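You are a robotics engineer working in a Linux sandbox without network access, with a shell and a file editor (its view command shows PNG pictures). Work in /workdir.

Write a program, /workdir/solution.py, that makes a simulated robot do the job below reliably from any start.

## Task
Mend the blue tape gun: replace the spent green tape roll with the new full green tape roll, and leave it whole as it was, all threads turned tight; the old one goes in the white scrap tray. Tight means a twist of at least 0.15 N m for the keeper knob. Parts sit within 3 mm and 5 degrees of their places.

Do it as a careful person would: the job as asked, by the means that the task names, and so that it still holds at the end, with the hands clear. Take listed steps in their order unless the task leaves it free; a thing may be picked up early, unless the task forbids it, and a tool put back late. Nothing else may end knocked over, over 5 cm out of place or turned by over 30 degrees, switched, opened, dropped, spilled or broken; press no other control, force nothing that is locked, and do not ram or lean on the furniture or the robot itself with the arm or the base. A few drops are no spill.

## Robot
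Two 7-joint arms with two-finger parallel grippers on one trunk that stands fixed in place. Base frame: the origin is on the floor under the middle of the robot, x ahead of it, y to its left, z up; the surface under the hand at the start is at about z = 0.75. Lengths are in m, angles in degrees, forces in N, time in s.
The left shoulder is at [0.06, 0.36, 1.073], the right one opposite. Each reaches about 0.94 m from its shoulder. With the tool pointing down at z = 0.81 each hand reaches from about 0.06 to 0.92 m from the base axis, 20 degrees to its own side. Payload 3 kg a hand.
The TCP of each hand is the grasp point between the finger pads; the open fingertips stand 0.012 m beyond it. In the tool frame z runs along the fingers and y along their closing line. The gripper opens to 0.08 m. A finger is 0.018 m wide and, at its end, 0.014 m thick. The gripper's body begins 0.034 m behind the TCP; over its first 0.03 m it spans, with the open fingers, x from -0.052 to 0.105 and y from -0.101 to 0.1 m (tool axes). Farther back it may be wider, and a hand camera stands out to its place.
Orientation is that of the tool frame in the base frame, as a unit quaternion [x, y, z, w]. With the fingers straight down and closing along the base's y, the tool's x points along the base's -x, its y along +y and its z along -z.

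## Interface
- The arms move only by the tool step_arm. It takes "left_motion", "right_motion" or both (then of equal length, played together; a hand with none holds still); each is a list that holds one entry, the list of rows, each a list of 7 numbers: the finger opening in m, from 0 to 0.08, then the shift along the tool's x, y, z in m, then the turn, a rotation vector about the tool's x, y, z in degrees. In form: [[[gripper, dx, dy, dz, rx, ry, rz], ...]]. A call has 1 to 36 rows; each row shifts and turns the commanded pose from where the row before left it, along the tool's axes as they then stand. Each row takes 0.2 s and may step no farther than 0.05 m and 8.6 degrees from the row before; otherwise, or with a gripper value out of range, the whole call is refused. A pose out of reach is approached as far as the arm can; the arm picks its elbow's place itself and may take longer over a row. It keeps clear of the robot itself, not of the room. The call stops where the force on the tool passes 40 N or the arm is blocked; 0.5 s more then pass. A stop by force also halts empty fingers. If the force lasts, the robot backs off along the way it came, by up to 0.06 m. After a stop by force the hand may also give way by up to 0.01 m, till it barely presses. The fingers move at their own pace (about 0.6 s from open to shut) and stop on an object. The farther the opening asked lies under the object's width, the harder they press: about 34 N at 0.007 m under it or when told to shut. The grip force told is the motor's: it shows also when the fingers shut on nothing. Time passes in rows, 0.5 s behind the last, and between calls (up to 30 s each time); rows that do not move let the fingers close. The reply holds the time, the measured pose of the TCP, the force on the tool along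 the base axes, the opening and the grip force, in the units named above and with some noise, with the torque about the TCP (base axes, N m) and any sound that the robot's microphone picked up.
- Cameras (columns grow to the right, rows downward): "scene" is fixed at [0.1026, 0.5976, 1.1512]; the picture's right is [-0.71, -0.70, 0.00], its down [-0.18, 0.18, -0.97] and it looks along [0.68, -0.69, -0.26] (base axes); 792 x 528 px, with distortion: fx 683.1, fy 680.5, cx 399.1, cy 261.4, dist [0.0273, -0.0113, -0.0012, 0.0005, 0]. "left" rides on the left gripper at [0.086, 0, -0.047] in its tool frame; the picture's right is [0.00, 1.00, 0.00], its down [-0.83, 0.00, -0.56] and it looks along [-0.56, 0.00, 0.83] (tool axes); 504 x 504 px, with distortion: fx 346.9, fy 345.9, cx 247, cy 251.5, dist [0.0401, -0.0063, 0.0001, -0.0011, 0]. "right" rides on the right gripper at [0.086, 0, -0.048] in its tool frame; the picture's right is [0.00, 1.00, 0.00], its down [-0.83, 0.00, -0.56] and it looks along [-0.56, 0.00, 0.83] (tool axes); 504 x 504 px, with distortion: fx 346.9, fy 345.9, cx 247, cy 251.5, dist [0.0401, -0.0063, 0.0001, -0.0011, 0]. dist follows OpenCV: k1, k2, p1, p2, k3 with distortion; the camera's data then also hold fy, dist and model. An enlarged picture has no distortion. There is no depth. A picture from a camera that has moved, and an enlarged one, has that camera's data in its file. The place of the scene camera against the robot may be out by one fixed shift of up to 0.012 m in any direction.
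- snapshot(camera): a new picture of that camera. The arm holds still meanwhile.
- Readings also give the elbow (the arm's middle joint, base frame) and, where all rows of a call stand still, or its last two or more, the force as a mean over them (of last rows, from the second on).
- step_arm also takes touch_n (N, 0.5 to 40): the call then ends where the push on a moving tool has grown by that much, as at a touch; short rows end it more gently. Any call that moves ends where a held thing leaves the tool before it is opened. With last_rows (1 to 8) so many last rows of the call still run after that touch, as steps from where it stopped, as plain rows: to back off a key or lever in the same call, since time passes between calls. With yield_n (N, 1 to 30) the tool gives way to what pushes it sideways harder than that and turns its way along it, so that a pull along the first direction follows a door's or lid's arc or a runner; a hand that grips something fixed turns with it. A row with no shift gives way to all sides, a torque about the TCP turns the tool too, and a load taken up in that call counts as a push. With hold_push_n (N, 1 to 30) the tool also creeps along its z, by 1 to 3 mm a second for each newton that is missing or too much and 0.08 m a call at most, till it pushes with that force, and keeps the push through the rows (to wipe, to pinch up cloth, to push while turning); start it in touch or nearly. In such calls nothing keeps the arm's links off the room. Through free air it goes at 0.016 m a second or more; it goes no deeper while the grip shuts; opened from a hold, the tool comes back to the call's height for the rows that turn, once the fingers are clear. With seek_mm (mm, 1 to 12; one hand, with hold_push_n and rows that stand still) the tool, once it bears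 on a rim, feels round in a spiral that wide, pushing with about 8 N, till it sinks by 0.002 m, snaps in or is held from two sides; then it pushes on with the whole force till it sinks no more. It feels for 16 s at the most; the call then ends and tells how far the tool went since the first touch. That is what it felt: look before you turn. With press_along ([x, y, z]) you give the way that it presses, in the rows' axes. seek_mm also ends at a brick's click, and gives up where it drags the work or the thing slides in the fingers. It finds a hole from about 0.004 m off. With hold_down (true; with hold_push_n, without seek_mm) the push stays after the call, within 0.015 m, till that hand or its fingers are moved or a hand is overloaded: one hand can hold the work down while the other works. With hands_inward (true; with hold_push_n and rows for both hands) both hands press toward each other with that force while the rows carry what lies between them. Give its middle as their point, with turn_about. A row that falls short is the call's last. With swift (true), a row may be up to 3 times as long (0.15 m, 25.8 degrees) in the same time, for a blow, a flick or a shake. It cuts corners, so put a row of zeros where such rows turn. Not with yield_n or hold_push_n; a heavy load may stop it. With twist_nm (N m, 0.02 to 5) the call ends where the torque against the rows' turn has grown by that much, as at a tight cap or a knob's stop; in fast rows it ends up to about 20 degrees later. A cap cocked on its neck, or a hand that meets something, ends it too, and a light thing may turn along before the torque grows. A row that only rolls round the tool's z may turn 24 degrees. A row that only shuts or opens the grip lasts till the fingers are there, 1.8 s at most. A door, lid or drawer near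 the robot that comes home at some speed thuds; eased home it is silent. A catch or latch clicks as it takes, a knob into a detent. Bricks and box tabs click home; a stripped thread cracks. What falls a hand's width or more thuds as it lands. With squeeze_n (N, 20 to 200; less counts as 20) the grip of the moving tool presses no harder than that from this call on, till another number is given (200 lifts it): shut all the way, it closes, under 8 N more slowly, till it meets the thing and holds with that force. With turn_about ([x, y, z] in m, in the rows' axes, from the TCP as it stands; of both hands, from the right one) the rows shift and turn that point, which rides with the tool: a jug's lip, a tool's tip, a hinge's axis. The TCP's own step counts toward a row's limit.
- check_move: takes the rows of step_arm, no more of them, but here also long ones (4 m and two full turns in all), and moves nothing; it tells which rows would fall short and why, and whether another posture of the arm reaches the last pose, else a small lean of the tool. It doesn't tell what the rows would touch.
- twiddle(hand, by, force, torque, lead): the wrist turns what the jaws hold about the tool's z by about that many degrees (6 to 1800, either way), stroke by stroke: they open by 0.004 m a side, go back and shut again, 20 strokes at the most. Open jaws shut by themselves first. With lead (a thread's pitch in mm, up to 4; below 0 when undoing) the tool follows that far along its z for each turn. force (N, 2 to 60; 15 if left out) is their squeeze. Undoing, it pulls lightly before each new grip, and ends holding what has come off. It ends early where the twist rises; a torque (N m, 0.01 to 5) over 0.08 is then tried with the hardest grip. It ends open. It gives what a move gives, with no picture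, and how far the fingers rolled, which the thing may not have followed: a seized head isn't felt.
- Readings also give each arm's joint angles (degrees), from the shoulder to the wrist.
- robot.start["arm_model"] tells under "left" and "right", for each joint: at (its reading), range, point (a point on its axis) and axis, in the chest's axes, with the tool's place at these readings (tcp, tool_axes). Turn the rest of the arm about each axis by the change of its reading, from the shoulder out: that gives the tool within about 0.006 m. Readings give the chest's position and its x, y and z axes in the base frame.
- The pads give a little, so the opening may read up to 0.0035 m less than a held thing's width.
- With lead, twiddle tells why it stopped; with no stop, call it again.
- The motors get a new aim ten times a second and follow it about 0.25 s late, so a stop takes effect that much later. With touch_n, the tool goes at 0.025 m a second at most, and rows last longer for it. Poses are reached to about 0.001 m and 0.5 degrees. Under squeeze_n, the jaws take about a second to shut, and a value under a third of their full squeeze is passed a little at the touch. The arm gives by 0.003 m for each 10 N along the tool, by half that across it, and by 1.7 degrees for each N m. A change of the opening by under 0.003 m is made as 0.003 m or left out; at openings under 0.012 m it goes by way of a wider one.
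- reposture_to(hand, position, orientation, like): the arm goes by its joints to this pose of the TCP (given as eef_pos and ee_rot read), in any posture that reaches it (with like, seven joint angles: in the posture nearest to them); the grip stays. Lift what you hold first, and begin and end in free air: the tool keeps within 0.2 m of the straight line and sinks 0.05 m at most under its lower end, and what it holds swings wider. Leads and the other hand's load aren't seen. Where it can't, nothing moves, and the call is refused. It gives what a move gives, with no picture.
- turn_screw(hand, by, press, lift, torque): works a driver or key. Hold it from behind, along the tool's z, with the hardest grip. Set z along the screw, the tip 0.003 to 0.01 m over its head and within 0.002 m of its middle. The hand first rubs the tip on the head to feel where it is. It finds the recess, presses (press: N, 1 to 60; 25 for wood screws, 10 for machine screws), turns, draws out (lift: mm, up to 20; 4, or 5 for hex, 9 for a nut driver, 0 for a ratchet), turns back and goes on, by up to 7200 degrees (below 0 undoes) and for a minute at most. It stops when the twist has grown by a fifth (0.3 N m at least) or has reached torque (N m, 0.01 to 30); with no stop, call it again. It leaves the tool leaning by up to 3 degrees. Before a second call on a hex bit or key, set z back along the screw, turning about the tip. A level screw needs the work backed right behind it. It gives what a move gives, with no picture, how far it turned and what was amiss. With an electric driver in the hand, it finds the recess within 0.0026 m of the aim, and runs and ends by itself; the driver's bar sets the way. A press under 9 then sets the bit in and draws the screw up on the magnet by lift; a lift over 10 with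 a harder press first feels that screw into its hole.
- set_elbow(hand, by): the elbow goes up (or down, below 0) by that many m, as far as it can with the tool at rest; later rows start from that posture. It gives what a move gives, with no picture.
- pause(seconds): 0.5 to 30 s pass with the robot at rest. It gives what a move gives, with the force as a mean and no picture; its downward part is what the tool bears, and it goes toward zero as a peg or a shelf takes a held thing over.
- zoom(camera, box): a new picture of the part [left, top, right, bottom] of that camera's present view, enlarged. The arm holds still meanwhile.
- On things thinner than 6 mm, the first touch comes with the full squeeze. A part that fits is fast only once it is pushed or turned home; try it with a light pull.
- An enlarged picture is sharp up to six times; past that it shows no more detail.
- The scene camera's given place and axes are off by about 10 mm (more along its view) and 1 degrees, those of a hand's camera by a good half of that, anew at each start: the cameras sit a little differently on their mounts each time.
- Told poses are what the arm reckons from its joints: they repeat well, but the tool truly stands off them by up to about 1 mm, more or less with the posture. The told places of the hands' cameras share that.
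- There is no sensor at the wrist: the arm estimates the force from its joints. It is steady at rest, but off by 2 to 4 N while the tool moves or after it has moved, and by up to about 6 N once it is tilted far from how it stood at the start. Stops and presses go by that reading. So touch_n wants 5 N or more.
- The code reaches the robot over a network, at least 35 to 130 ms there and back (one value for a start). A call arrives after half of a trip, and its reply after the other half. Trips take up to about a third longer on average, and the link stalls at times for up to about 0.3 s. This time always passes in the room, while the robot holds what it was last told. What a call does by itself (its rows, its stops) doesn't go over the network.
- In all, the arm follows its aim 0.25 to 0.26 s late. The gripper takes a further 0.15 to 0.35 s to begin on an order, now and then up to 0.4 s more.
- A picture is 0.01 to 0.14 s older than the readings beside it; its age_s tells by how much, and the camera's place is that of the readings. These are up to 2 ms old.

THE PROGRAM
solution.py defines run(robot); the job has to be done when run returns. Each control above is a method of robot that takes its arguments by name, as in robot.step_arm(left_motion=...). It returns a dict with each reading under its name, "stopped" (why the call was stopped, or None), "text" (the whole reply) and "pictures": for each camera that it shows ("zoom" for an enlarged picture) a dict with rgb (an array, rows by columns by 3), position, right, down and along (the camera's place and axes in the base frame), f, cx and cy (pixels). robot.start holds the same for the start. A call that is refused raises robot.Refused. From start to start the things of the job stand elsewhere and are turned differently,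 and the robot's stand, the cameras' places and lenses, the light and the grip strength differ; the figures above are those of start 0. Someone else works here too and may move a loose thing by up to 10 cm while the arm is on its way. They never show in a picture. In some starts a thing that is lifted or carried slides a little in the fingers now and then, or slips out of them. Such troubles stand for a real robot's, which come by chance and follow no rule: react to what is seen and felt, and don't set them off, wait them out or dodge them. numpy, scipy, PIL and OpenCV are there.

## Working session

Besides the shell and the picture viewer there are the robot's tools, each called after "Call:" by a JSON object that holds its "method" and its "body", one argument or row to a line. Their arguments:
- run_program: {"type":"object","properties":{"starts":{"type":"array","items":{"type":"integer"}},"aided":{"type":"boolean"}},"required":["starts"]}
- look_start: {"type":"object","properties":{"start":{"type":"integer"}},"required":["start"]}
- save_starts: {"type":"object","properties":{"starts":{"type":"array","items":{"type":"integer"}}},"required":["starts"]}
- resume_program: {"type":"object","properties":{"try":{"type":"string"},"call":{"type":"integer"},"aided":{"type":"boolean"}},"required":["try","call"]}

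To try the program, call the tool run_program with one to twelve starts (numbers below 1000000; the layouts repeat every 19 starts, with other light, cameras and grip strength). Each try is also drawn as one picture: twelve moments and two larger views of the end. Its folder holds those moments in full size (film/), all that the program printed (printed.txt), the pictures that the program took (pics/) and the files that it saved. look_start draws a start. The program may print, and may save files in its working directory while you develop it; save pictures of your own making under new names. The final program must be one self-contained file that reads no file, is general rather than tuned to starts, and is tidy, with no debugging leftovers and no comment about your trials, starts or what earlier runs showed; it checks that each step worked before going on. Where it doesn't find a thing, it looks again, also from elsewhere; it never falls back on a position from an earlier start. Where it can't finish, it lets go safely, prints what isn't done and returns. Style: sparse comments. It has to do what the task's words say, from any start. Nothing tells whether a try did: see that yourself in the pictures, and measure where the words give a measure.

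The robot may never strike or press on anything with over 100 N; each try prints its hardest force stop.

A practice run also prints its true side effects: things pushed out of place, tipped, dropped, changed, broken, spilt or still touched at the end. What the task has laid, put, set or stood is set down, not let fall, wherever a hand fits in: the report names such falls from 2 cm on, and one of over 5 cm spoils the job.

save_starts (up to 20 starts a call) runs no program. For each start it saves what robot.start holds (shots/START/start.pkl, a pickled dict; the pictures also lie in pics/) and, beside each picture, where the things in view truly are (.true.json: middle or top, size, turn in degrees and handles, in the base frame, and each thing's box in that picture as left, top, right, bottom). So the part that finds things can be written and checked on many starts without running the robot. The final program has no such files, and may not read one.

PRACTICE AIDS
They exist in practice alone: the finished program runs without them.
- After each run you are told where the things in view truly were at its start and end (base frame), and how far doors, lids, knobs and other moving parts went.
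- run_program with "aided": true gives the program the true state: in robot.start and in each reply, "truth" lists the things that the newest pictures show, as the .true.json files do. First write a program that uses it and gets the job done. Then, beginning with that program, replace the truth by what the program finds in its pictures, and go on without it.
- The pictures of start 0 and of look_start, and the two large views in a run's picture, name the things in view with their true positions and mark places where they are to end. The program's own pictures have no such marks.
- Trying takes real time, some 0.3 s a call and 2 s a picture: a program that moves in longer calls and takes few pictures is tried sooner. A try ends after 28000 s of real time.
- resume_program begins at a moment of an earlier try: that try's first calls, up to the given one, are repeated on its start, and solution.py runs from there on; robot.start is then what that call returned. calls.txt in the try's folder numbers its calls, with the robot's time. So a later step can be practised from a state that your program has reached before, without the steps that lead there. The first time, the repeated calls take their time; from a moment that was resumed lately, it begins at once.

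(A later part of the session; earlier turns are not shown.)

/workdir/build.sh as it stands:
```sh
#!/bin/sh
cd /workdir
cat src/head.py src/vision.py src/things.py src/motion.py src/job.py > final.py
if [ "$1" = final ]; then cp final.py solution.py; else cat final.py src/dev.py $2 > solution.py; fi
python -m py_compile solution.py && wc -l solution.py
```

Call:
{"method": "run_program", "body": {
  "starts": [120,121,122,123,124,125,126,127,128,129,130,131],
  "aided": false
}}

```text
start 120: the program ran to its end; ended at 623 s after 200 calls; force stops 0; side effects: none; picture: runs/034_start120/film.png
truly, at the start (base frame, m): blue tape gun middle [0.66, -0.178, 0.792], turned -90.0 degrees; full green tape roll middle [0.753, 0.175, 0.774], turned 50.0 degrees; keeper knob middle [0.622, -0.246, 0.822], turned -90.0 degrees; spent green tape roll middle [0.622, -0.246, 0.787], turned -90.0 degrees; white scrap tray top [0.572, -0.461, 0.754], turned -111.0 degrees; ball of used tape middle [0.528, 0.035, 0.762], turned 10.0 degrees; marker pen middle [0.515, -0.08, 0.759], turned -86.0 degrees; ball of used tape middle [0.582, 0.125, 0.762], turned -40.0 degrees; ball of used tape middle [0.502, 0.185, 0.762], turned -90.0 degrees; white scrap tray middle [0.572, -0.461, 0.767], turned -111.0 degrees; empty tape core middle [0.538, 0.29, 0.774], turned -50.0 degrees
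truly, at the end (base frame, m): blue tape gun middle [0.652, -0.186, 0.792], turned -91.0 degrees; full green tape roll middle [0.613, -0.253, 0.787], turned 21.0 degrees; keeper knob middle [0.613, -0.253, 0.822], turned -163.0 degrees; spent green tape roll middle [0.577, -0.459, 0.778], turned -89.0 degrees; white scrap tray top [0.572, -0.461, 0.754], turned -111.0 degrees; empty tape core middle [0.538, 0.29, 0.774], turned -50.0 degrees; white scrap tray middle [0.572, -0.461, 0.767], turned -111.0 degrees; half used brown tape roll middle [0.547, 0.545, 0.774], turned -90.0 degrees; ball of used tape middle [0.502, 0.185, 0.762], turned -90.0 degrees; ball of used tape middle [0.582, 0.125, 0.762], turned -40.0 degrees
truly, parts that move: tape turns from 0 (shut) to 75 (open) degrees: 0 at the start, 0 to 0 on the way, 0 at the end; tape turns from 0 (shut) to 75 (open) degrees: 0 at the start, 0 to 0 on the way, 0 at the end; tape turns from 0 (shut) to 75 (open) degrees: 0 at the start, 0 to 0 on the way, 0 at the end; tape turns from 0 (shut) to 75 (open) degrees: 0 at the start, 0 to 0 on the way, 0 at the end; tape turns from 0 (shut) to 75 (open) degrees: 0 at the start, 0 to 0 on the way, 0 at the end; tape turns from 0 (shut) to 75 (open) degrees: 0 at the start, 0 to 0 on the way, 0 at the end; tape gun brake nut turns from 0 (shut) to 180 (open) degrees: 0 at the start, 0 to 0 on the way, 0 at the end; tape turns from 0 (shut) to 75 (open) degrees: 0 at the start, 0 to 0 on the way, 0 at the end

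start 121: the program ran to its end; ended at 562 s after 227 calls; force stops 3, the hardest at 42 N; side effects: marker black was pushed out of place; picture: runs/034_start121/film.png
truly, at the start (base frame, m): blue tape gun middle [0.655, -0.132, 0.792], turned -89.0 degrees; full green tape roll middle [0.762, 0.246, 0.774], turned 145.0 degrees; keeper knob middle [0.618, -0.2, 0.822], turned -89.0 degrees; spent green tape roll middle [0.618, -0.2, 0.787], turned -89.0 degrees; white scrap tray top [0.566, -0.391, 0.754], turned -75.0 degrees; white scrap tray middle [0.566, -0.391, 0.767], turned -75.0 degrees; ball of used tape middle [0.582, 0.175, 0.762], turned -40.0 degrees; ball of used tape middle [0.528, 0.085, 0.762], turned 10.0 degrees; ball of used tape middle [0.502, 0.235, 0.762], turned -90.0 degrees; empty tape core middle [0.538, 0.34, 0.774], turned -50.0 degrees; marker pen middle [0.515, -0.03, 0.759], turned -86.0 degrees; tape middle [0.843, -0.326, 0.774], turned to 0.0 degrees (shut 0.0, open 75.0); tape middle [0.845, -0.338, 0.774], turned to 0.0 degrees (shut 0.0, open 75.0); tape middle [0.844, -0.313, 0.774], turned to 0.0 degrees (shut 0.0, open 75.0); tape middle [0.857, -0.292, 0.774], turned to 0.0 degrees (shut 0.0, open 75.0); tape middle [0.867, -0.284, 0.774], turned to 0.0 degrees (shut 0.0, open 75.0)
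truly, at the end (base frame, m): blue tape gun middle [0.519, -0.183, 0.798], turned -80.0 degrees; full green tape roll middle [0.492, -0.254, 0.806], turned 118.0 degrees; keeper knob middle [0.353, -0.24, 0.76], turned -166.0 degrees; spent green tape roll middle [0.572, -0.392, 0.778], turned -89.0 degrees; empty tape core middle [0.538, 0.34, 0.774], turned -50.0 degrees; ball of used tape middle [0.502, 0.235, 0.762], turned -90.0 degrees; white scrap tray middle [0.566, -0.391, 0.767], turned -75.0 degrees; half used brown tape roll middle [0.547, 0.595, 0.774], turned -90.0 degrees; ball of used tape middle [0.582, 0.175, 0.762], turned -40.0 degrees; ball of used tape middle [0.528, 0.085, 0.762], turned 10.0 degrees
truly, parts that move: tape turns from 0 (shut) to 75 (open) degrees: 0 at the start, 0 to 0 on the way, 0 at the end; tape turns from 0 (shut) to 75 (open) degrees: 0 at the start, 0 to 0 on the way, 0 at the end; tape turns from 0 (shut) to 75 (open) degrees: 0 at the start, 0 to 0 on the way, 0 at the end; tape turns from 0 (shut) to 75 (open) degrees: 0 at the start, 0 to 0 on the way, 0 at the end; tape turns from 0 (shut) to 75 (open) degrees: 0 at the start, 0 to 0 on the way, 0 at the end; tape turns from 0 (shut) to 75 (open) degrees: 0 at the start, 0 to 0 on the way, 0 at the end; tape turns from 0 (shut) to 75 (open) degrees: 0 at the start, 0 to 0 on the way, 0 at the end; tape turns from 0 (shut) to 75 (open) degrees: 0 at the start, 0 to 0 on the way, 0 at the end
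Stopped: the gun's handle can't be held. Not done: screw the keeper knob on tight.

start 122: the program ran to its end; ended at 638 s after 210 calls; force stops 0; side effects: none; picture: runs/034_start122/film.png
truly, at the start (base frame, m): blue tape gun middle [0.703, -0.039, 0.792], turned -88.0 degrees; full green tape roll middle [0.733, 0.269, 0.774], turned -7.0 degrees; keeper knob middle [0.667, -0.107, 0.822], turned -88.0 degrees; spent green tape roll middle [0.667, -0.107, 0.787], turned -88.0 degrees; white scrap tray top [0.582, -0.308, 0.754], turned -113.0 degrees; ball of used tape middle [0.578, 0.185, 0.762], turned 10.0 degrees; ball of used tape middle [0.632, 0.275, 0.762], turned -40.0 degrees; white scrap tray middle [0.582, -0.308, 0.767], turned -113.0 degrees; marker pen middle [0.565, 0.07, 0.759], turned -86.0 degrees; ball of used tape middle [0.552, 0.335, 0.762], turned -90.0 degrees; empty tape core middle [0.588, 0.44, 0.774], turned -50.0 degrees; tape gun middle [0.931, 0.029, 0.78], turned -48.0 degrees; tape middle [0.893, -0.226, 0.774], turned to 0.0 degrees (shut 0.0, open 75.0); tape middle [0.894, -0.213, 0.774], turned to 0.0 degrees (shut 0.0, open 75.0); tape middle [0.927, -0.037, 0.781], turned to 0.0 degrees (shut 0.0, open 75.0); tape middle [0.92, -0.047, 0.781], turned to 0.0 degrees (shut 0.0, open 75.0)
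truly, at the end (base frame, m): blue tape gun middle [0.693, -0.048, 0.792], turned -92.0 degrees; full green tape roll middle [0.652, -0.114, 0.787], turned -48.0 degrees; keeper knob middle [0.652, -0.114, 0.822], turned -160.0 degrees; spent green tape roll middle [0.59, -0.313, 0.778], turned -91.0 degrees; white scrap tray top [0.582, -0.308, 0.754], turned -113.0 degrees; empty tape core middle [0.588, 0.44, 0.774], turned -50.0 degrees; ball of used tape middle [0.552, 0.335, 0.762], turned -90.0 degrees; ball of used tape middle [0.632, 0.275, 0.762], turned -40.0 degrees; ball of used tape middle [0.578, 0.185, 0.762], turned 10.0 degrees; white scrap tray middle [0.582, -0.308, 0.767], turned -113.0 degrees; half used brown tape roll middle [0.597, 0.695, 0.774], turned -90.0 degrees; marker pen middle [0.565, 0.07, 0.759], turned -86.0 degrees
truly, parts that move: tape turns from 0 (shut) to 75 (open) degrees: 0 at the start, 0 to 0 on the way, 0 at the end; tape turns from 0 (shut) to 75 (open) degrees: 0 at the start, 0 to 0 on the way, 0 at the end; tape turns from 0 (shut) to 75 (open) degrees: 0 at the start, 0 to 0 on the way, 0 at the end; tape turns from 0 (shut) to 75 (open) degrees: 0 at the start, 0 to 0 on the way, 0 at the end; tape turns from 0 (shut) to 75 (open) degrees: 0 at the start, 0 to 0 on the way, 0 at the end; tape turns from 0 (shut) to 75 (open) degrees: 0 at the start, 0 to 0 on the way, 0 at the end; tape turns from 0 (shut) to 75 (open) degrees: 0 at the start, 0 to 0 on the way, 0 at the end; tape turns from 0 (shut) to 75 (open) degrees: 0 at the start, 0 to 0 on the way, 0 at the end

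start 123: the program ran to its end; ended at 645 s after 207 calls; force stops 0; side effects: none; picture: runs/034_start123/film.png
truly, at the start (base frame, m): blue tape gun middle [0.8, -0.116, 0.792], turned -94.0 degrees; full green tape roll middle [0.857, 0.193, 0.774], turned -118.0 degrees; keeper knob middle [0.758, -0.181, 0.822], turned -94.0 degrees; spent green tape roll middle [0.758, -0.181, 0.787], turned -94.0 degrees; white scrap tray top [0.731, -0.406, 0.754], turned -83.0 degrees; white scrap tray middle [0.731, -0.406, 0.767], turned -83.0 degrees; ball of used tape middle [0.652, 0.235, 0.762], turned -90.0 degrees; ball of used tape middle [0.678, 0.085, 0.762], turned 10.0 degrees; ball of used tape middle [0.732, 0.175, 0.762], turned -40.0 degrees; empty tape core middle [0.688, 0.34, 0.774], turned -50.0 degrees; marker pen middle [0.665, -0.03, 0.759], turned -86.0 degrees
truly, at the end (base frame, m): blue tape gun middle [0.792, -0.126, 0.792], turned -98.0 degrees; full green tape roll middle [0.747, -0.188, 0.787], turned -150.0 degrees; keeper knob middle [0.745, -0.187, 0.822], turned 174.0 degrees; spent green tape roll middle [0.733, -0.41, 0.778], turned -97.0 degrees; white scrap tray top [0.732, -0.406, 0.754], turned -83.0 degrees; empty tape core middle [0.688, 0.34, 0.774], turned -50.0 degrees; ball of used tape middle [0.652, 0.235, 0.762], turned -90.0 degrees; half used brown tape roll middle [0.697, 0.595, 0.774], turned -90.0 degrees; white scrap tray middle [0.732, -0.406, 0.767], turned -83.0 degrees; ball of used tape middle [0.732, 0.175, 0.762], turned -40.0 degrees
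truly, parts that move: tape turns from 0 (shut) to 75 (open) degrees: 0 at the start, 0 to 0 on the way, 0 at the end; tape turns from 0 (shut) to 75 (open) degrees: 0 at the start, 0 to 0 on the way, 0 at the end; tape turns from 0 (shut) to 75 (open) degrees: 0 at the start, 0 to 0 on the way, 0 at the end; tape turns from 0 (shut) to 75 (open) degrees: 0 at the start, 0 to 0 on the way, 0 at the end; tape turns from 0 (shut) to 75 (open) degrees: 0 at the start, 0 to 0 on the way, 0 at the end; tape gun brake nut turns from 0 (shut) to 180 (open) degrees: 0 at the start, 0 to 0 on the way, 0 at the end; tape turns from 0 (shut) to 75 (open) degrees: 0 at the start, 0 to 0 on the way, 0 at the end; tape turns from 0 (shut) to 75 (open) degrees: 0 at the start, 0 to 0 on the way, 0 at the end

start 124: the program ran to its end; ended at 641 s after 197 calls; force stops 0; side effects: none; picture: runs/034_start124/film.png
truly, at the start (base frame, m): blue tape gun middle [0.706, -0.043, 0.792], turned -89.0 degrees; full green tape roll middle [0.799, 0.297, 0.774], turned -135.0 degrees; keeper knob middle [0.669, -0.111, 0.822], turned -89.0 degrees; spent green tape roll middle [0.669, -0.111, 0.787], turned -89.0 degrees; white scrap tray top [0.586, -0.293, 0.754], turned -94.0 degrees; white scrap tray middle [0.586, -0.293, 0.767], turned -94.0 degrees; ball of used tape middle [0.632, 0.225, 0.762], turned -40.0 degrees; ball of used tape middle [0.552, 0.285, 0.762], turned -90.0 degrees; ball of used tape middle [0.578, 0.135, 0.762], turned 10.0 degrees; empty tape core middle [0.588, 0.39, 0.774], turned -50.0 degrees; tape middle [0.893, -0.276, 0.774], turned to 0.0 degrees (shut 0.0, open 75.0); tape middle [0.894, -0.263, 0.774], turned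 to 0.0 degrees (shut 0.0, open 75.0); tape middle [0.895, -0.288, 0.774], turned to 0.0 degrees (shut 0.0, open 75.0); tape middle [0.899, -0.252, 0.774], turned to 0.0 degrees (shut 0.0, open 75.0); tape middle [0.901, -0.299, 0.774], turned to 0.0 degrees (shut 0.0, open 75.0); tape middle [0.907, -0.242, 0.774], turned to 0.0 degrees (shut 0.0, open 75.0)
truly, at the end (base frame, m): blue tape gun middle [0.7, -0.049, 0.792], turned -91.0 degrees; full green tape roll middle [0.661, -0.116, 0.787], turned -174.0 degrees; keeper knob middle [0.661, -0.116, 0.822], turned -159.0 degrees; spent green tape roll middle [0.592, -0.293, 0.778], turned -87.0 degrees; white scrap tray top [0.586, -0.293, 0.754], turned -94.0 degrees; empty tape core middle [0.588, 0.39, 0.774], turned -50.0 degrees; ball of used tape middle [0.552, 0.285, 0.762], turned -90.0 degrees; ball of used tape middle [0.632, 0.225, 0.762], turned -40.0 degrees; white scrap tray middle [0.586, -0.293, 0.767], turned -94.0 degrees; ball of used tape middle [0.578, 0.135, 0.762], turned 10.0 degrees; half used brown tape roll middle [0.597, 0.645, 0.774], turned -90.0 degrees
truly, parts that move: tape turns from 0 (shut) to 75 (open) degrees: 0 at the start, 0 to 0 on the way, 0 at the end; tape turns from 0 (shut) to 75 (open) degrees: 0 at the start, 0 to 0 on the way, 0 at the end; tape turns from 0 (shut) to 75 (open) degrees: 0 at the start, 0 to 0 on the way, 0 at the end; tape turns from 0 (shut) to 75 (open) degrees: 0 at the start, 0 to 0 on the way, 0 at the end; tape turns from 0 (shut) to 75 (open) degrees: 0 at the start, 0 to 0 on the way, 0 at the end; tape turns from 0 (shut) to 75 (open) degrees: 0 at the start, 0 to 0 on the way, 0 at the end; tape turns from 0 (shut) to 75 (open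) degrees: 0 at the start, 0 to 0 on the way, 0 at the end; tape turns from 0 (shut) to 75 (open) degrees: 0 at the start, 0 to 0 on the way, 0 at the end

start 125: the program ran to its end; ended at 608 s after 197 calls; force stops 0; side effects: none; picture: runs/034_start125/film.png
truly, at the start (base frame, m): blue tape gun middle [0.747, -0.094, 0.792], turned -91.0 degrees; full green tape roll middle [0.827, 0.178, 0.774], turned -16.0 degrees; keeper knob middle [0.708, -0.161, 0.822], turned -91.0 degrees; spent green tape roll middle [0.708, -0.161, 0.787], turned -91.0 degrees; white scrap tray top [0.726, -0.384, 0.754], turned -89.0 degrees; ball of used tape middle [0.628, 0.085, 0.762], turned 10.0 degrees; marker pen middle [0.615, -0.03, 0.759], turned -86.0 degrees; white scrap tray middle [0.726, -0.384, 0.767], turned -89.0 degrees; ball of used tape middle [0.602, 0.235, 0.762], turned -90.0 degrees; ball of used tape middle [0.682, 0.175, 0.762], turned -40.0 degrees
truly, at the end (base frame, m): blue tape gun middle [0.735, -0.104, 0.792], turned -95.0 degrees; full green tape roll middle [0.692, -0.168, 0.787], turned -50.0 degrees; keeper knob middle [0.692, -0.168, 0.822], turned -176.0 degrees; spent green tape roll middle [0.729, -0.384, 0.778], turned -92.0 degrees; white scrap tray top [0.726, -0.384, 0.754], turned -89.0 degrees; empty tape core middle [0.638, 0.34, 0.774], turned -50.0 degrees; ball of used tape middle [0.602, 0.235, 0.762], turned -90.0 degrees; half used brown tape roll middle [0.647, 0.595, 0.774], turned -90.0 degrees; ball of used tape middle [0.682, 0.175, 0.762], turned -40.0 degrees; white scrap tray middle [0.726, -0.384, 0.767], turned -89.0 degrees; ball of used tape middle [0.628, 0.085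, 0.762], turned 10.0 degrees
truly, parts that move: tape gun brake nut turns from 0 (shut) to 180 (open) degrees: 0 at the start, 0 to 0 on the way, 0 at the end; tape gun hub turns from 0 (shut) to 360 (open) degrees: -0 at the start, -0 to -0 on the way, -0 at the end; tape turns from 0 (shut) to 75 (open) degrees: 0 at the start, 0 to 0 on the way, 0 at the end; tape turns from 0 (shut) to 75 (open) degrees: 0 at the start, 0 to 0 on the way, 0 at the end; tape turns from 0 (shut) to 75 (open) degrees: 0 at the start, 0 to 0 on the way, 0 at the end; tape turns from 0 (shut) to 75 (open) degrees: 0 at the start, 0 to 0 on the way, 0 at the end; tape turns from 0 (shut) to 75 (open) degrees: 0 at the start, 0 to 0 on the way, 0 at the end; tape turns from 0 (shut) to 75 (open) degrees: 0 at the start, 0 to 0 on the way, 0 at the end

start 126: the program ran to its end; ended at 634 s after 202 calls; force stops 0; side effects: none; picture: runs/034_start126/film.png
truly, at the start (base frame, m): blue tape gun middle [0.744, 0.001, 0.792], turned -89.0 degrees; full green tape roll middle [0.848, 0.288, 0.774], turned 18.0 degrees; keeper knob middle [0.707, -0.067, 0.822], turned -89.0 degrees; spent green tape roll middle [0.707, -0.067, 0.787], turned -89.0 degrees; white scrap tray top [0.643, -0.31, 0.754], turned -86.0 degrees; white scrap tray middle [0.643, -0.31, 0.767], turned -86.0 degrees; ball of used tape middle [0.628, 0.185, 0.762], turned 10.0 degrees; ball of used tape middle [0.682, 0.275, 0.762], turned -40.0 degrees; marker pen middle [0.615, 0.07, 0.759], turned -86.0 degrees; ball of used tape middle [0.602, 0.335, 0.762], turned -90.0 degrees; empty tape core middle [0.638, 0.44, 0.774], turned -50.0 degrees; tape middle [0.945, -0.238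, 0.774], turned to 0.0 degrees (shut 0.0, open 75.0); tape middle [0.943, -0.226, 0.774], turned to 0.0 degrees (shut 0.0, open 75.0)
truly, at the end (base frame, m): blue tape gun middle [0.742, -0.002, 0.792], turned -91.0 degrees; full green tape roll middle [0.703, -0.069, 0.787], turned -23.0 degrees; keeper knob middle [0.703, -0.069, 0.822], turned -163.0 degrees; spent green tape roll middle [0.65, -0.311, 0.778], turned -88.0 degrees; white scrap tray top [0.643, -0.31, 0.754], turned -86.0 degrees; ball of used tape middle [0.602, 0.335, 0.762], turned -90.0 degrees; empty tape core middle [0.638, 0.44, 0.774], turned -50.0 degrees; ball of used tape middle [0.682, 0.275, 0.762], turned -40.0 degrees; ball of used tape middle [0.628, 0.185, 0.762], turned 10.0 degrees; white scrap tray middle [0.643, -0.31, 0.767], turned -86.0 degrees; marker pen middle [0.615, 0.07, 0.759], turned -86.0 degrees
truly, parts that move: tape turns from 0 (shut) to 75 (open) degrees: 0 at the start, 0 to 0 on the way, 0 at the end; tape turns from 0 (shut) to 75 (open) degrees: 0 at the start, 0 to 0 on the way, 0 at the end; tape turns from 0 (shut) to 75 (open) degrees: 0 at the start, 0 to 0 on the way, 0 at the end; tape turns from 0 (shut) to 75 (open) degrees: 0 at the start, 0 to 0 on the way, 0 at the end; tape turns from 0 (shut) to 75 (open) degrees: 0 at the start, 0 to 0 on the way, 0 at the end; tape turns from 0 (shut) to 75 (open) degrees: 0 at the start, 0 to 0 on the way, 0 at the end; tape turns from 0 (shut) to 75 (open) degrees: 0 at the start, 0 to 0 on the way, 0 at the end; tape gun brake nut turns from 0 (shut) to 180 (open) degrees: 0 at the start, 0 to 0 on the way, 0 at the end

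start 127: the program ran to its end; ended at 660 s after 212 calls; force stops 0; side effects: none; picture: runs/034_start127/film.png
truly, at the start (base frame, m): blue tape gun middle [0.639, -0.021, 0.792], turned -95.0 degrees; full green tape roll middle [0.715, 0.317, 0.774], turned 58.0 degrees; keeper knob middle [0.595, -0.086, 0.822], turned -95.0 degrees; spent green tape roll middle [0.595, -0.086, 0.787], turned -95.0 degrees; white scrap tray top [0.535, -0.281, 0.754], turned -65.0 degrees; ball of used tape middle [0.528, 0.185, 0.762], turned 10.0 degrees; ball of used tape middle [0.582, 0.275, 0.762], turned -40.0 degrees; marker pen middle [0.515, 0.07, 0.759], turned -86.0 degrees; ball of used tape middle [0.502, 0.335, 0.762], turned -90.0 degrees; white scrap tray middle [0.535, -0.281, 0.767], turned -65.0 degrees; empty tape core middle [0.538, 0.44, 0.774], turned -50.0 degrees; tape gun middle [0.881, 0.029, 0.78], turned -48.0 degrees; tape middle [0.87, -0.047, 0.781], turned to 0.0 degrees (shut 0.0, open 75.0); tape middle [0.877, -0.037, 0.781], turned to 0.0 degrees (shut 0.0, open 75.0); tape middle [0.865, -0.058, 0.781], turned to 0.0 degrees (shut 0.0, open 75.0); tape middle [0.863, -0.07, 0.781], turned to 0.0 degrees (shut 0.0, open 75.0)
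truly, at the end (base frame, m): blue tape gun middle [0.634, -0.032, 0.792], turned -100.0 degrees; full green tape roll middle [0.585, -0.091, 0.787], turned 1.0 degrees; keeper knob middle [0.585, -0.092, 0.822], turned -129.0 degrees; spent green tape roll middle [0.544, -0.284, 0.778], turned -99.0 degrees; white scrap tray top [0.536, -0.281, 0.754], turned -65.0 degrees; ball of used tape middle [0.582, 0.275, 0.762], turned -40.0 degrees; ball of used tape middle [0.528, 0.185, 0.762], turned 10.0 degrees; white scrap tray middle [0.536, -0.281, 0.767], turned -65.0 degrees; marker pen middle [0.515, 0.07, 0.759], turned -86.0 degrees
truly, parts that move: tape turns from 0 (shut) to 75 (open) degrees: 0 at the start, 0 to 0 on the way, 0 at the end; tape turns from 0 (shut) to 75 (open) degrees: 0 at the start, 0 to 0 on the way, 0 at the end; tape turns from 0 (shut) to 75 (open) degrees: 0 at the start, 0 to 0 on the way, 0 at the end; tape turns from 0 (shut) to 75 (open) degrees: 0 at the start, 0 to 0 on the way, 0 at the end; tape turns from 0 (shut) to 75 (open) degrees: 0 at the start, 0 to 0 on the way, 0 at the end; tape turns from 0 (shut) to 75 (open) degrees: 0 at the start, 0 to 0 on the way, 0 at the end; tape turns from 0 (shut) to 75 (open) degrees: 0 at the start, 0 to 0 on the way, 0 at the end; tape turns from 0 (shut) to 75 (open) degrees: 0 at the start, 0 to 0 on the way, 0 at the end

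start 128: the program ran to its end; ended at 637 s after 198 calls; force stops 0; side effects: none; picture: runs/034_start128/film.png
truly, at the start (base frame, m): blue tape gun middle [0.658, -0.141, 0.792], turned -90.0 degrees; full green tape roll middle [0.738, 0.229, 0.774], turned 136.0 degrees; keeper knob middle [0.619, -0.209, 0.822], turned -90.0 degrees; spent green tape roll middle [0.619, -0.209, 0.787], turned -90.0 degrees; white scrap tray top [0.568, -0.386, 0.754], turned -100.0 degrees; ball of used tape middle [0.528, 0.085, 0.762], turned 10.0 degrees; marker pen middle [0.515, -0.03, 0.759], turned -86.0 degrees; ball of used tape middle [0.582, 0.175, 0.762], turned -40.0 degrees; ball of used tape middle [0.502, 0.235, 0.762], turned -90.0 degrees; white scrap tray middle [0.568, -0.386, 0.767], turned -100.0 degrees; empty tape core middle [0.538, 0.34, 0.774], turned -50.0 degrees
truly, at the end (base frame, m): blue tape gun middle [0.65, -0.148, 0.792], turned -94.0 degrees; full green tape roll middle [0.607, -0.213, 0.787], turned 98.0 degrees; keeper knob middle [0.607, -0.213, 0.822], turned -166.0 degrees; spent green tape roll middle [0.575, -0.384, 0.778], turned -88.0 degrees; empty tape core middle [0.538, 0.34, 0.774], turned -50.0 degrees; ball of used tape middle [0.502, 0.235, 0.762], turned -90.0 degrees; white scrap tray middle [0.568, -0.386, 0.767], turned -100.0 degrees; half used brown tape roll middle [0.547, 0.595, 0.774], turned -90.0 degrees; ball of used tape middle [0.582, 0.175, 0.762], turned -40.0 degrees; ball of used tape middle [0.528, 0.085, 0.762], turned 10.0 degrees
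truly, parts that move: tape turns from 0 (shut) to 75 (open) degrees: 0 at the start, 0 to 0 on the way, 0 at the end; tape turns from 0 (shut) to 75 (open) degrees: 0 at the start, 0 to 0 on the way, 0 at the end; tape turns from 0 (shut) to 75 (open) degrees: 0 at the start, 0 to 0 on the way, 0 at the end; tape turns from 0 (shut) to 75 (open) degrees: 0 at the start, 0 to 0 on the way, 0 at the end; tape turns from 0 (shut) to 75 (open) degrees: 0 at the start, 0 to 0 on the way, 0 at the end; tape turns from 0 (shut) to 75 (open) degrees: 0 at the start, 0 to 0 on the way, 0 at the end; tape turns from 0 (shut) to 75 (open) degrees: 0 at the start, 0 to 0 on the way, 0 at the end; tape turns from 0 (shut) to 75 (open) degrees: 0 at the start, 0 to 0 on the way, 0 at the end

start 129: the program ran to its end; ended at 660 s after 205 calls; force stops 0; side effects: none; picture: runs/034_start129/film.png
truly, at the start (base frame, m): blue tape gun middle [0.664, -0.059, 0.792], turned -90.0 degrees; full green tape roll middle [0.726, 0.179, 0.774], turned -84.0 degrees; keeper knob middle [0.626, -0.126, 0.822], turned -90.0 degrees; spent green tape roll middle [0.626, -0.126, 0.787], turned -90.0 degrees; white scrap tray top [0.529, -0.327, 0.754], turned -120.0 degrees; ball of used tape middle [0.528, 0.135, 0.762], turned 10.0 degrees; ball of used tape middle [0.582, 0.225, 0.762], turned -40.0 degrees; marker pen middle [0.515, 0.02, 0.759], turned -86.0 degrees; ball of used tape middle [0.502, 0.285, 0.762], turned -90.0 degrees; white scrap tray middle [0.529, -0.327, 0.767], turned -120.0 degrees; empty tape core middle [0.538, 0.39, 0.774], turned -50.0 degrees; tape gun middle [0.881, -0.021, 0.78], turned -48.0 degrees; tape middle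 [0.877, -0.087, 0.781], turned to 0.0 degrees (shut 0.0, open 75.0); tape middle [0.87, -0.097, 0.781], turned to 0.0 degrees (shut 0.0, open 75.0); tape middle [0.865, -0.108, 0.781], turned to 0.0 degrees (shut 0.0, open 75.0); tape middle [0.863, -0.12, 0.781], turned to 0.0 degrees (shut 0.0, open 75.0)
truly, at the end (base frame, m): blue tape gun middle [0.66, -0.067, 0.792], turned -91.0 degrees; full green tape roll middle [0.621, -0.134, 0.787], turned -127.0 degrees; keeper knob middle [0.621, -0.133, 0.822], turned -143.0 degrees; spent green tape roll middle [0.538, -0.327, 0.778], turned -89.0 degrees; white scrap tray top [0.529, -0.327, 0.754], turned -120.0 degrees; empty tape core middle [0.538, 0.39, 0.774], turned -50.0 degrees; ball of used tape middle [0.502, 0.285, 0.762], turned -90.0 degrees; white scrap tray middle [0.529, -0.327, 0.767], turned -120.0 degrees; ball of used tape middle [0.582, 0.225, 0.762], turned -40.0 degrees; ball of used tape middle [0.528, 0.135, 0.762], turned 10.0 degrees; half used brown tape roll middle [0.547, 0.645, 0.774], turned -90.0 degrees
truly, parts that move: tape turns from 0 (shut) to 75 (open) degrees: 0 at the start, 0 to 0 on the way, 0 at the end; tape turns from 0 (shut) to 75 (open) degrees: 0 at the start, 0 to 0 on the way, 0 at the end; tape turns from 0 (shut) to 75 (open) degrees: 0 at the start, 0 to 0 on the way, 0 at the end; tape turns from 0 (shut) to 75 (open) degrees: 0 at the start, 0 to 0 on the way, 0 at the end; tape turns from 0 (shut) to 75 (open) degrees: 0 at the start, 0 to 0 on the way, 0 at the end; tape turns from 0 (shut) to 75 (open) degrees: 0 at the start, 0 to 0 on the way, 0 at the end; tape turns from 0 (shut) to 75 (open) degrees: 0 at the start, 0 to 0 on the way,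 0 at the end; tape turns from 0 (shut) to 75 (open) degrees: 0 at the start, 0 to 0 on the way, 0 at the end

start 130: the program ran to its end; ended at 873 s after 336 calls; force stops 0; side effects: none; picture: runs/034_start130/film.png
truly, at the start (base frame, m): blue tape gun middle [0.651, -0.186, 0.792], turned -85.0 degrees; full green tape roll middle [0.774, 0.111, 0.774], turned -158.0 degrees; keeper knob middle [0.62, -0.257, 0.822], turned -85.0 degrees; spent green tape roll middle [0.62, -0.257, 0.787], turned -85.0 degrees; white scrap tray top [0.542, -0.458, 0.754], turned -73.0 degrees; ball of used tape middle [0.582, 0.125, 0.762], turned -40.0 degrees; ball of used tape middle [0.528, 0.035, 0.762], turned 10.0 degrees; ball of used tape middle [0.502, 0.185, 0.762], turned -90.0 degrees; empty tape core middle [0.538, 0.29, 0.774], turned -50.0 degrees; white scrap tray middle [0.542, -0.458, 0.767], turned -73.0 degrees; marker pen middle [0.515, -0.08, 0.759], turned -86.0 degrees; tape gun middle [0.881, -0.121, 0.78], turned -48.0 degrees; tape gun guide middle [0.948, -0.124, 0.782], turned to -0.0 degrees (shut 0.0, open 45.0)
truly, at the end (base frame, m): blue tape gun middle [0.658, -0.198, 0.792], turned -83.0 degrees; full green tape roll middle [0.629, -0.27, 0.787], turned 128.0 degrees; keeper knob middle [0.629, -0.27, 0.822], turned -177.0 degrees; spent green tape roll middle [0.553, -0.456, 0.778], turned -87.0 degrees; white scrap tray top [0.542, -0.458, 0.754], turned -73.0 degrees; empty tape core middle [0.538, 0.29, 0.774], turned -50.0 degrees; white scrap tray middle [0.542, -0.458, 0.767], turned -73.0 degrees; half used brown tape roll middle [0.547, 0.545, 0.774], turned -90.0 degrees; ball of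 used tape middle [0.502, 0.185, 0.762], turned -90.0 degrees; ball of used tape middle [0.582, 0.125, 0.762], turned -40.0 degrees
truly, parts that move: tape gun guide turns from 0 (shut) to 45 (open) degrees: -0 at the start, -0 to -0 on the way, -0 at the end; tape turns from 0 (shut) to 75 (open) degrees: 0 at the start, 0 to 0 on the way, 0 at the end; tape turns from 0 (shut) to 75 (open) degrees: 0 at the start, 0 to 0 on the way, 0 at the end; tape turns from 0 (shut) to 75 (open) degrees: 0 at the start, 0 to 0 on the way, 0 at the end; tape turns from 0 (shut) to 75 (open) degrees: 0 at the start, 0 to 0 on the way, 0 at the end; tape turns from 0 (shut) to 75 (open) degrees: 0 at the start, 0 to 0 on the way, 0 at the end; tape turns from 0 (shut) to 75 (open) degrees: 0 at the start, 0 to 0 on the way, 0 at the end; tape turns from 0 (shut) to 75 (open) degrees: 0 at the start, 0 to 0 on the way, 0 at the end

start 131: the program ran to its end; ended at 869 s after 340 calls; force stops 0; side effects: none; picture: runs/034_start131/film.png
truly, at the start (base frame, m): blue tape gun middle [0.638, 0.0, 0.792], turned -94.0 degrees; full green tape roll middle [0.768, 0.278, 0.774], turned -52.0 degrees; keeper knob middle [0.595, -0.065, 0.822], turned -94.0 degrees; spent green tape roll middle [0.595, -0.065, 0.787], turned -94.0 degrees; white scrap tray top [0.626, -0.272, 0.754], turned -94.0 degrees; ball of used tape middle [0.528, 0.185, 0.762], turned 10.0 degrees; marker pen middle [0.515, 0.07, 0.759], turned -86.0 degrees; white scrap tray middle [0.626, -0.272, 0.767], turned -94.0 degrees; ball of used tape middle [0.582, 0.275, 0.762], turned -40.0 degrees; ball of used tape middle [0.502, 0.335, 0.762], turned -90.0 degrees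; empty tape core middle [0.538, 0.44, 0.774], turned -50.0 degrees; tape middle [0.851, -0.249, 0.774], turned to 0.0 degrees (shut 0.0, open 75.0); tape middle [0.857, -0.192, 0.774], turned to 0.0 degrees (shut 0.0, open 75.0); tape middle [0.867, -0.184, 0.774], turned to 0.0 degrees (shut 0.0, open 75.0)
truly, at the end (base frame, m): blue tape gun middle [0.633, -0.007, 0.792], turned -96.0 degrees; full green tape roll middle [0.589, -0.07, 0.787], turned -159.0 degrees; keeper knob middle [0.588, -0.07, 0.822], turned -121.0 degrees; spent green tape roll middle [0.627, -0.273, 0.778], turned -94.0 degrees; empty tape core middle [0.538, 0.44, 0.774], turned -50.0 degrees; ball of used tape middle [0.502, 0.335, 0.762], turned -90.0 degrees; ball of used tape middle [0.582, 0.275, 0.762], turned -40.0 degrees; ball of used tape middle [0.528, 0.185, 0.762], turned 10.0 degrees; white scrap tray middle [0.626, -0.272, 0.767], turned -94.0 degrees; half used brown tape roll middle [0.547, 0.695, 0.774], turned -90.0 degrees; marker pen middle [0.515, 0.07, 0.759], turned -86.0 degrees
truly, parts that move: tape turns from 0 (shut) to 75 (open) degrees: 0 at the start, 0 to 0 on the way, 0 at the end; tape turns from 0 (shut) to 75 (open) degrees: 0 at the start, 0 to 0 on the way, 0 at the end; tape turns from 0 (shut) to 75 (open) degrees: 0 at the start, 0 to 0 on the way, 0 at the end; tape turns from 0 (shut) to 75 (open) degrees: 0 at the start, 0 to 0 on the way, 0 at the end; tape turns from 0 (shut) to 75 (open) degrees: 0 at the start, 0 to 0 on the way, 0 at the end; tape turns from 0 (shut) to 75 (open) degrees: 0 at the start, 0 to 0 on the way, 0 at the end; tape turns from 0 (shut) to 75 (open) degrees: 0 at the start, 0 to 0 on the way, 0 at the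 end; tape turns from 0 (shut) to 75 (open) degrees: 0 at the start, 0 to 0 on the way, 0 at the end
```

View /workdir/runs/034_start121/film.png

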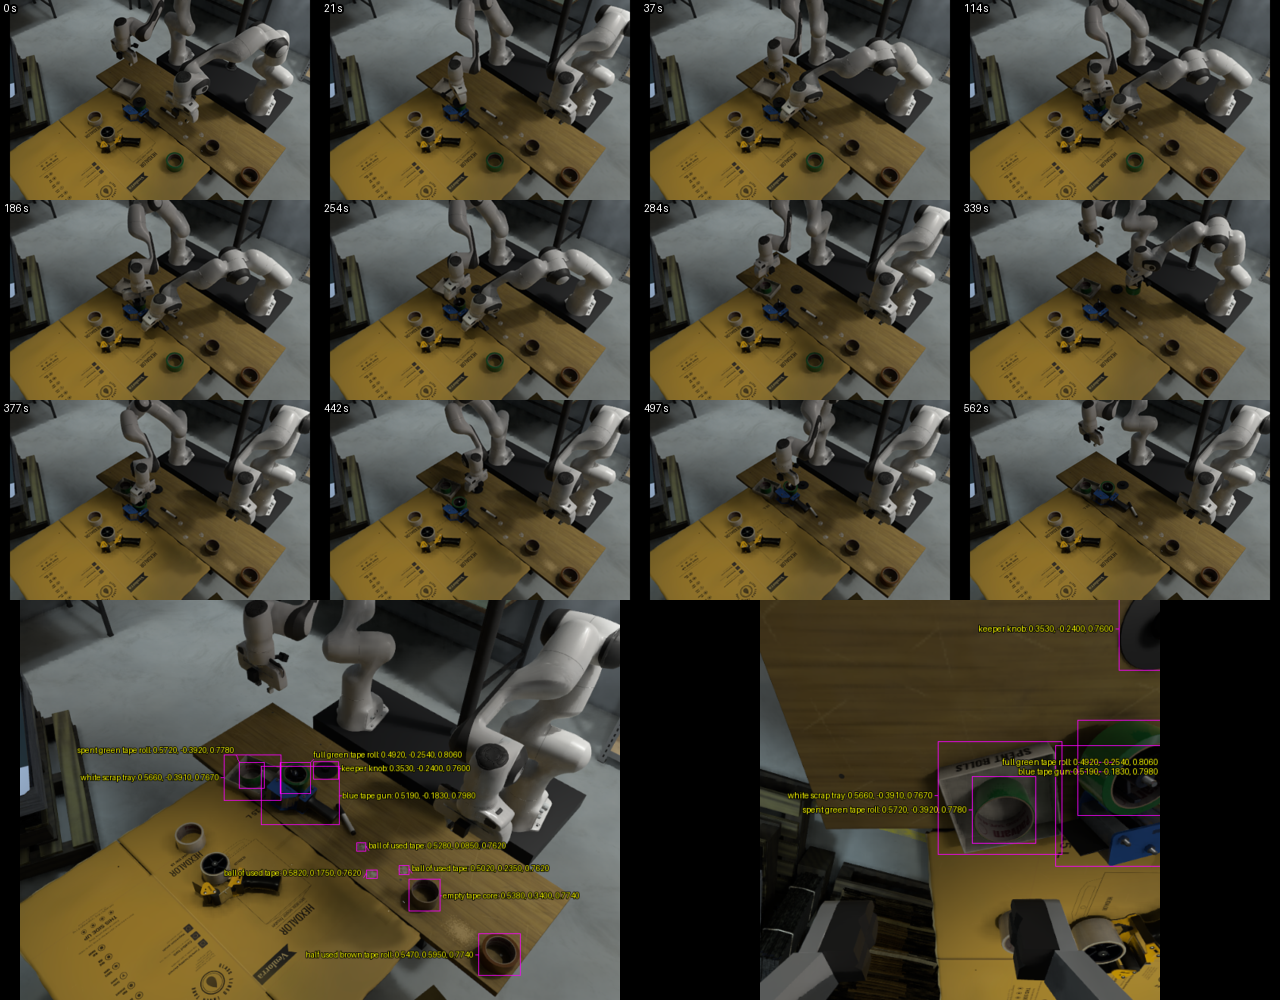

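```bash
cd /workdir && cp solution.py tools/final_v2.py && ls runs/034_start121 runs/034_start121/pics | head -30; wc -l runs/034_start121/calls.txt; cut -c1-200 runs/034_start121/calls.txt | sed -n 1,12p; grep -n -i "stop\|force" runs/034_start121/calls.txt | cut -c1-250 | head -30; cat tools/p.py; cat src/dev.py
```

```text
runs/034_start121:
calls.txt
film
film.png
pics
printed.txt
solution.py

runs/034_start121/pics:
000_left.json
000_left.png
000_right.json
000_right.png
000_scene.json
000_scene.png
003_right.json
003_right.png
006_right.json
006_right.png
008_right.json
008_right.png
010_right.json
010_right.png
014_right.json
014_right.png
016_right.json
016_right.png
019_right.json
019_right.png
021_right.json
227 runs/034_start121/calls.txt
1 2.4 s step_arm
2 4.6 s step_arm
3 4.7 s snapshot
4 7.6 s step_arm
5 7.7 s snapshot
6 8.9 s step_arm
7 9.0 s snapshot
8 11.2 s step_arm
9 11.3 s snapshot
10 12.7 s step_arm
11 13.5 s step_arm
12 13.6 s snapshot
import json, glob, sys
import numpy as np, cv2
for _f in ('head','vision','things'): exec(open(f'/workdir/src/{_f}.py').read())
np.set_printoptions(precision=4,suppress=True,linewidth=170)
DOWN=Rot.from_quat([0,1,0,0])
def pic(f):
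    p=json.load(open(f[:-4]+'.json')); p['rgb']=cv2.imread(f)[...,::-1]; return p
def pview(f,gap,mount=np.zeros(6)):
    """view from a run's pics/ file; the hand's pose is taken from the camera's"""
    side=f[:-4].split('_')[-1]; p=pic(f)
    gains=colour_gains(pic(f.rsplit('/',1)[0]+f'/000_{side}.png')['rgb'])
    v=View(p,mount,gains)
    cam=np.array([[0,1,0],[-0.8275,0,-0.5614],[-0.5614,0,0.8275]]).T
    rot=Rot.from_matrix(v.told[1]@cam.T); pos=v.told[0]-rot.apply([0.086,0,-0.0475])
    for s in (-1,1):
        v.hide(pos+rot.apply([(x,s*(gap/2+y),z) for x in (-0.011,0.011) for y,z in ((-0.001,0.013),(0.016,0.013),(-0.001,-0.036),(0.035,-0.036))]),5 if mount.any() else 20)
    return v,pos,rot,p


# ================= development only
import json as _json, builtins as _b, traceback as _tb, sys as _sys
def _log(*a):
    with open('log.txt', 'a') as f: _b.print(*a, file=f)
np.set_printoptions(precision=4, suppress=True, linewidth=200)
def _where():
    return '/'.join(f.name for f in _tb.extract_stack() if f.name in vars(Job) and f.name not in ('use',))
class _Spy:
    def __init__(s, robot):
        s.r, s.start, s.Refused, s.n, s.last, s.truth = robot, dict(robot.start), robot.Refused, 0, dict(robot.start), {}
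        if not all(c in (s.start.get('pictures') or {}) for c in ('left', 'right')):
            if 'right_eef_pos' not in s.start: s.start = dict(robot.pause(seconds=0.5)); s.last = dict(s.start)
            s.start['pictures'] = {c: {'rgb': np.zeros((4, 4, 3))} for c in ('left', 'right')}
    def __getattr__(s, name):
        def call(**kw):
            r = getattr(s.r, name)(**kw); s.n += 1
            for t in r.get('truth') or []:
                if 'centre' in t: s.truth[t['name']] = t
            if name == 'snapshot':
                c = kw['camera']; p = r['pictures'][c]; f = f'd{s.n:03d}_{c}'
                cv2.imwrite(f + '.png', p['rgb'][..., ::-1])
                _json.dump({'cam': {k: (v.tolist() if hasattr(v, 'tolist') else v) for k, v in p.items() if k != 'rgb'}, 'side': c, 'pos': list(s.last[c + '_eef_pos']), 'rot': list(s.last[c + '_ee_rot']), 'gap': s.last[c + '_finger_gap'], 'truth': s.truth, 'extra': {'where': _where(), 'mount': getattr(_JOB[0], c).mount.tolist(), 'gains': getattr(_JOB[0], c).gains.tolist()}}, open(f + '.json', 'w'), default=lambda v: v.tolist())
                _log(f'{s.n:3d} look {c} [{_where()}]', ' '.join(f"{n[0].upper()}{t['centre']}{t.get('tilt')}".replace(', ', ' ').replace('0.', '.') + (f"@{t['yaw']:.0f}" if n[0] in 'kb' else '') for n, t in sorted(s.truth.items()) if n.split()[0] in ('keeper', 'spent', 'full', 'blue', 'white')))
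                return r
            s.last.update(r)
            h = kw.get('hand') or ('left' if 'left_motion' in kw else 'right')
            o = {k: v for k, v in kw.items() if 'motion' not in k and k != 'hand'}
            notes = [l[:150] for l in r['text'].split('\n') if not l.startswith(('left_', 'right_', 'chest', 't:')) and 'joints allow' not in l]
            _log(f"{s.n:3d} {h[0]} {name[:4]} t={r['t']}", np.array(r[h + '_eef_pos']), 'F', np.array(r[h + '_contact_force']).round(1), 'Mz', r[h + '_wrist_torque'][2], 'gap', r[h + '_finger_gap'], r[h + '_finger_force'], 'J' + ','.join('%.0f' % v for v in r[h + '_joint angles']), o or '', notes or '', f'[{_where()}]')
            return r
        return call
_JOB = []
_job_init = Job.__init__
def _init(self, robot): _JOB.append(self); _job_init(self, robot)
Job.__init__ = _init
def _wrap(f, show):
    def g(*a, **k):
        out = f(*a, **k); _log('      ', show(out, a)); return out
    return g
_circle_init = Circle.__init__
def _ci(self, view, rims, *a, **k):
    _circle_init(self, view, rims, *a, **k); _log('         circle', rims[0].feature, self.centre, 'share %.2f slant %.1f' % (self.share, self.slant))
Circle.__init__ = _ci
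match = _wrap(match, lambda o, a: f'  match {a[1][0][0]} {o[0]:.2f} {o[1]} {o[2]}')
calibrate = _wrap(calibrate, lambda o, a: f'calibrate {o}')
free_spot = _wrap(free_spot, lambda o, a: f'free {o} wish {a[1]}')
Job.sits_square = _wrap(Job.sits_square, lambda o, a: f'sits_square {o} {a[1].offset}')
tray_stands = _wrap(tray_stands, lambda o, a: f'tray_stands {o}')
_pose_init = Pose.__init__
def _pi(self, views, skin, *a):
    _pose_init(self, views, skin, *a); _log('         pose', len(views), [p.radius for p in (KNOB, FULL, SPENT) if p.skin is skin][0], self.centre, 'slant %.0f way %.0f share %.2f score %.3g' % (self.slant, bearing(self.axis), self.share, self.score))
Pose.__init__ = _pi
_run = run
def run(robot):
    _run(_Spy(robot))
```

```bash
cd /workdir && ./build.sh && awk '{print $1,$2,$4}' runs/034_start121/calls.txt | sed -n 125,227p | paste -sd' ' | fold -w 200; ls runs/034_start121/pics/*.png | sed 's/.*\///' | paste -sd' ' | fold -w 200; cat tools/lg.sh
```

```text
1233 solution.py
125 369.0 snapshot 126 370.1 step_arm 127 370.1 snapshot 128 372.0 step_arm 129 374.8 step_arm 130 377.1 step_arm 131 378.9 step_arm 132 380.2 step_arm 133 381.0 step_arm 134 381.1 snapshot 135 382.0 
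step_arm 136 385.4 step_arm 137 385.6 snapshot 138 388.0 step_arm 139 391.6 step_arm 140 392.4 step_arm 141 395.4 step_arm 142 397.4 step_arm 143 398.6 step_arm 144 402.1 step_arm 145 402.9 step_arm 1
46 403.1 snapshot 147 404.0 step_arm 148 406.2 step_arm 149 407.0 step_arm 150 407.1 snapshot 151 408.2 step_arm 152 408.3 snapshot 153 409.2 step_arm 154 411.4 step_arm 155 413.0 step_arm 156 414.8 s
tep_arm 157 416.4 step_arm 158 417.2 step_arm 159 418.8 step_arm 160 420.6 step_arm 161 424.2 step_arm 162 427.2 step_arm 163 427.3 snapshot 164 430.1 step_arm 165 430.3 snapshot 166 434.7 step_arm 16
7 434.8 snapshot 168 437.2 step_arm 169 438.0 step_arm 170 438.1 snapshot 171 439.2 step_arm 172 439.4 snapshot 173 440.2 step_arm 174 442.5 step_arm 175 444.1 step_arm 176 446.5 step_arm 177 448.5 st
ep_arm 178 448.6 snapshot 179 450.8 step_arm 180 451.8 step_arm 181 453.2 step_arm 182 470.2 step_arm 183 472.0 step_arm 184 474.6 step_arm 185 476.7 step_arm 186 477.7 step_arm 187 478.9 step_arm 188
 479.9 step_arm 189 481.8 step_arm 190 482.8 step_arm 191 485.2 step_arm 192 487.1 step_arm 193 488.2 step_arm 194 489.3 step_arm 195 490.9 step_arm 196 493.4 step_arm 197 496.8 step_arm 198 496.9 sna
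pshot 199 499.4 step_arm 200 502.9 step_arm 201 503.8 step_arm 202 506.8 step_arm 203 508.8 step_arm 204 511.5 step_arm 205 513.3 step_arm 206 516.7 step_arm 207 518.5 step_arm 208 518.6 snapshot 209 
521.0 step_arm 210 524.5 step_arm 211 525.3 step_arm 212 528.3 step_arm 213 530.5 step_arm 214 533.3 step_arm 215 535.1 step_arm 216 538.5 step_arm 217 540.3 step_arm 218 540.4 snapshot 219 542.8 step
_arm 220 546.2 step_arm 221 547.0 step_arm 222 549.9 step_arm 223 552.1 step_arm 224 554.7 step_arm 225 556.5 step_arm 226 558.5 step_arm 227 561.9 step_arm
000_left.png 000_right.png 000_scene.png 003_right.png 006_right.png 008_right.png 010_right.png 014_right.png 016_right.png 019_right.png 021_right.png 024_right.png 026_right.png 038_right.png 044_r
ight.png 051_right.png 065_right.png 067_right.png 071_right.png 074_right.png 076_right.png 083_right.png 084_right.png 095_right.png 097_right.png 099_right.png 101_right.png 104_right.png 106_right
.png 109_left.png 111_left.png 114_left.png 116_left.png 118_left.png 132_right.png 136_right.png 138_right.png 144_right.png 146_right.png 154_right.png 157_right.png 167_right.png 171_right.png 173_
right.png 185_right.png 187_right.png 189_right.png 192_right.png 194_right.png 201_right.png 223_right.png 233_right.png 244_right.png
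#!/bin/bash
# lg.sh run from to
grep -v match /workdir/runs/$1/log.txt | awk -v a=$2 -v b=$3 '/^ *[0-9]+ /{n=$1} n>=a && n<=b' | sed -E 's/; the commanded pose[^]]*\]/]/; s/Mz [-0-9.]* //; s/stopped in row/row/; s/the force on the tool changed by as much as was asked/touch/; s/\[[a-z_]+\/([a-z_\/]+)\]/[\1]/; s/ +/ /g' | cut -c1-${4:-230}
```

Call:
{"method": "run_program", "body": {
  "starts": [121],
  "aided": true
}}

```text
start 121: the program ran to its end; ended at 290 s after 80 calls; force stops 0; side effects: none; picture: runs/035_start121/film.png
truly, at the start (base frame, m): blue tape gun middle [0.655, -0.132, 0.792], turned -89.0 degrees; full green tape roll middle [0.762, 0.246, 0.774], turned 145.0 degrees; keeper knob middle [0.618, -0.2, 0.822], turned -89.0 degrees; spent green tape roll middle [0.618, -0.2, 0.787], turned -89.0 degrees; white scrap tray top [0.566, -0.391, 0.754], turned -75.0 degrees; white scrap tray middle [0.566, -0.391, 0.767], turned -75.0 degrees; ball of used tape middle [0.582, 0.175, 0.762], turned -40.0 degrees; ball of used tape middle [0.528, 0.085, 0.762], turned 10.0 degrees; ball of used tape middle [0.502, 0.235, 0.762], turned -90.0 degrees; empty tape core middle [0.538, 0.34, 0.774], turned -50.0 degrees; marker pen middle [0.515, -0.03, 0.759], turned -86.0 degrees; tape middle [0.843, -0.326, 0.774], turned to 0.0 degrees (shut 0.0, open 75.0); tape middle [0.845, -0.338, 0.774], turned to 0.0 degrees (shut 0.0, open 75.0); tape middle [0.844, -0.313, 0.774], turned to 0.0 degrees (shut 0.0, open 75.0); tape middle [0.857, -0.292, 0.774], turned to 0.0 degrees (shut 0.0, open 75.0); tape middle [0.867, -0.284, 0.774], turned to 0.0 degrees (shut 0.0, open 75.0)
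truly, at the end (base frame, m): blue tape gun middle [0.653, -0.137, 0.792], turned -90.0 degrees; full green tape roll middle [0.762, 0.246, 0.774], turned 145.0 degrees; keeper knob middle [0.642, -0.273, 0.789], turned -4.0 degrees; spent green tape roll middle [0.615, -0.205, 0.788], turned -90.0 degrees; white scrap tray top [0.566, -0.391, 0.754], turned -75.0 degrees; empty tape core middle [0.538, 0.34, 0.774], turned -50.0 degrees; ball of used tape middle [0.502, 0.235, 0.762], turned -90.0 degrees; white scrap tray middle [0.566, -0.391, 0.767], turned -75.0 degrees; half used brown tape roll middle [0.547, 0.595, 0.774], turned -90.0 degrees; ball of used tape middle [0.582, 0.175, 0.762], turned -40.0 degrees; ball of used tape middle [0.528, 0.085, 0.762], turned 10.0 degrees
truly, parts that move: tape turns from 0 (shut) to 75 (open) degrees: 0 at the start, 0 to 0 on the way, 0 at the end; tape turns from 0 (shut) to 75 (open) degrees: 0 at the start, 0 to 0 on the way, 0 at the end; tape turns from 0 (shut) to 75 (open) degrees: 0 at the start, 0 to 0 on the way, 0 at the end; tape turns from 0 (shut) to 75 (open) degrees: 0 at the start, 0 to 0 on the way, 0 at the end; tape turns from 0 (shut) to 75 (open) degrees: 0 at the start, 0 to 0 on the way, 0 at the end; tape turns from 0 (shut) to 75 (open) degrees: 0 at the start, 0 to 0 on the way, 0 at the end; tape turns from 0 (shut) to 75 (open) degrees: 0 at the start, 0 to 0 on the way, 0 at the end; tape turns from 0 (shut) to 75 (open) degrees: 0 at the start, 0 to 0 on the way, 0 at the end
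Stopped: the keeper knob is nowhere to be seen. Not done: take the keeper knob off; put the spent roll in the scrap tray; put the full roll on the hub; screw the keeper knob on tight.
```

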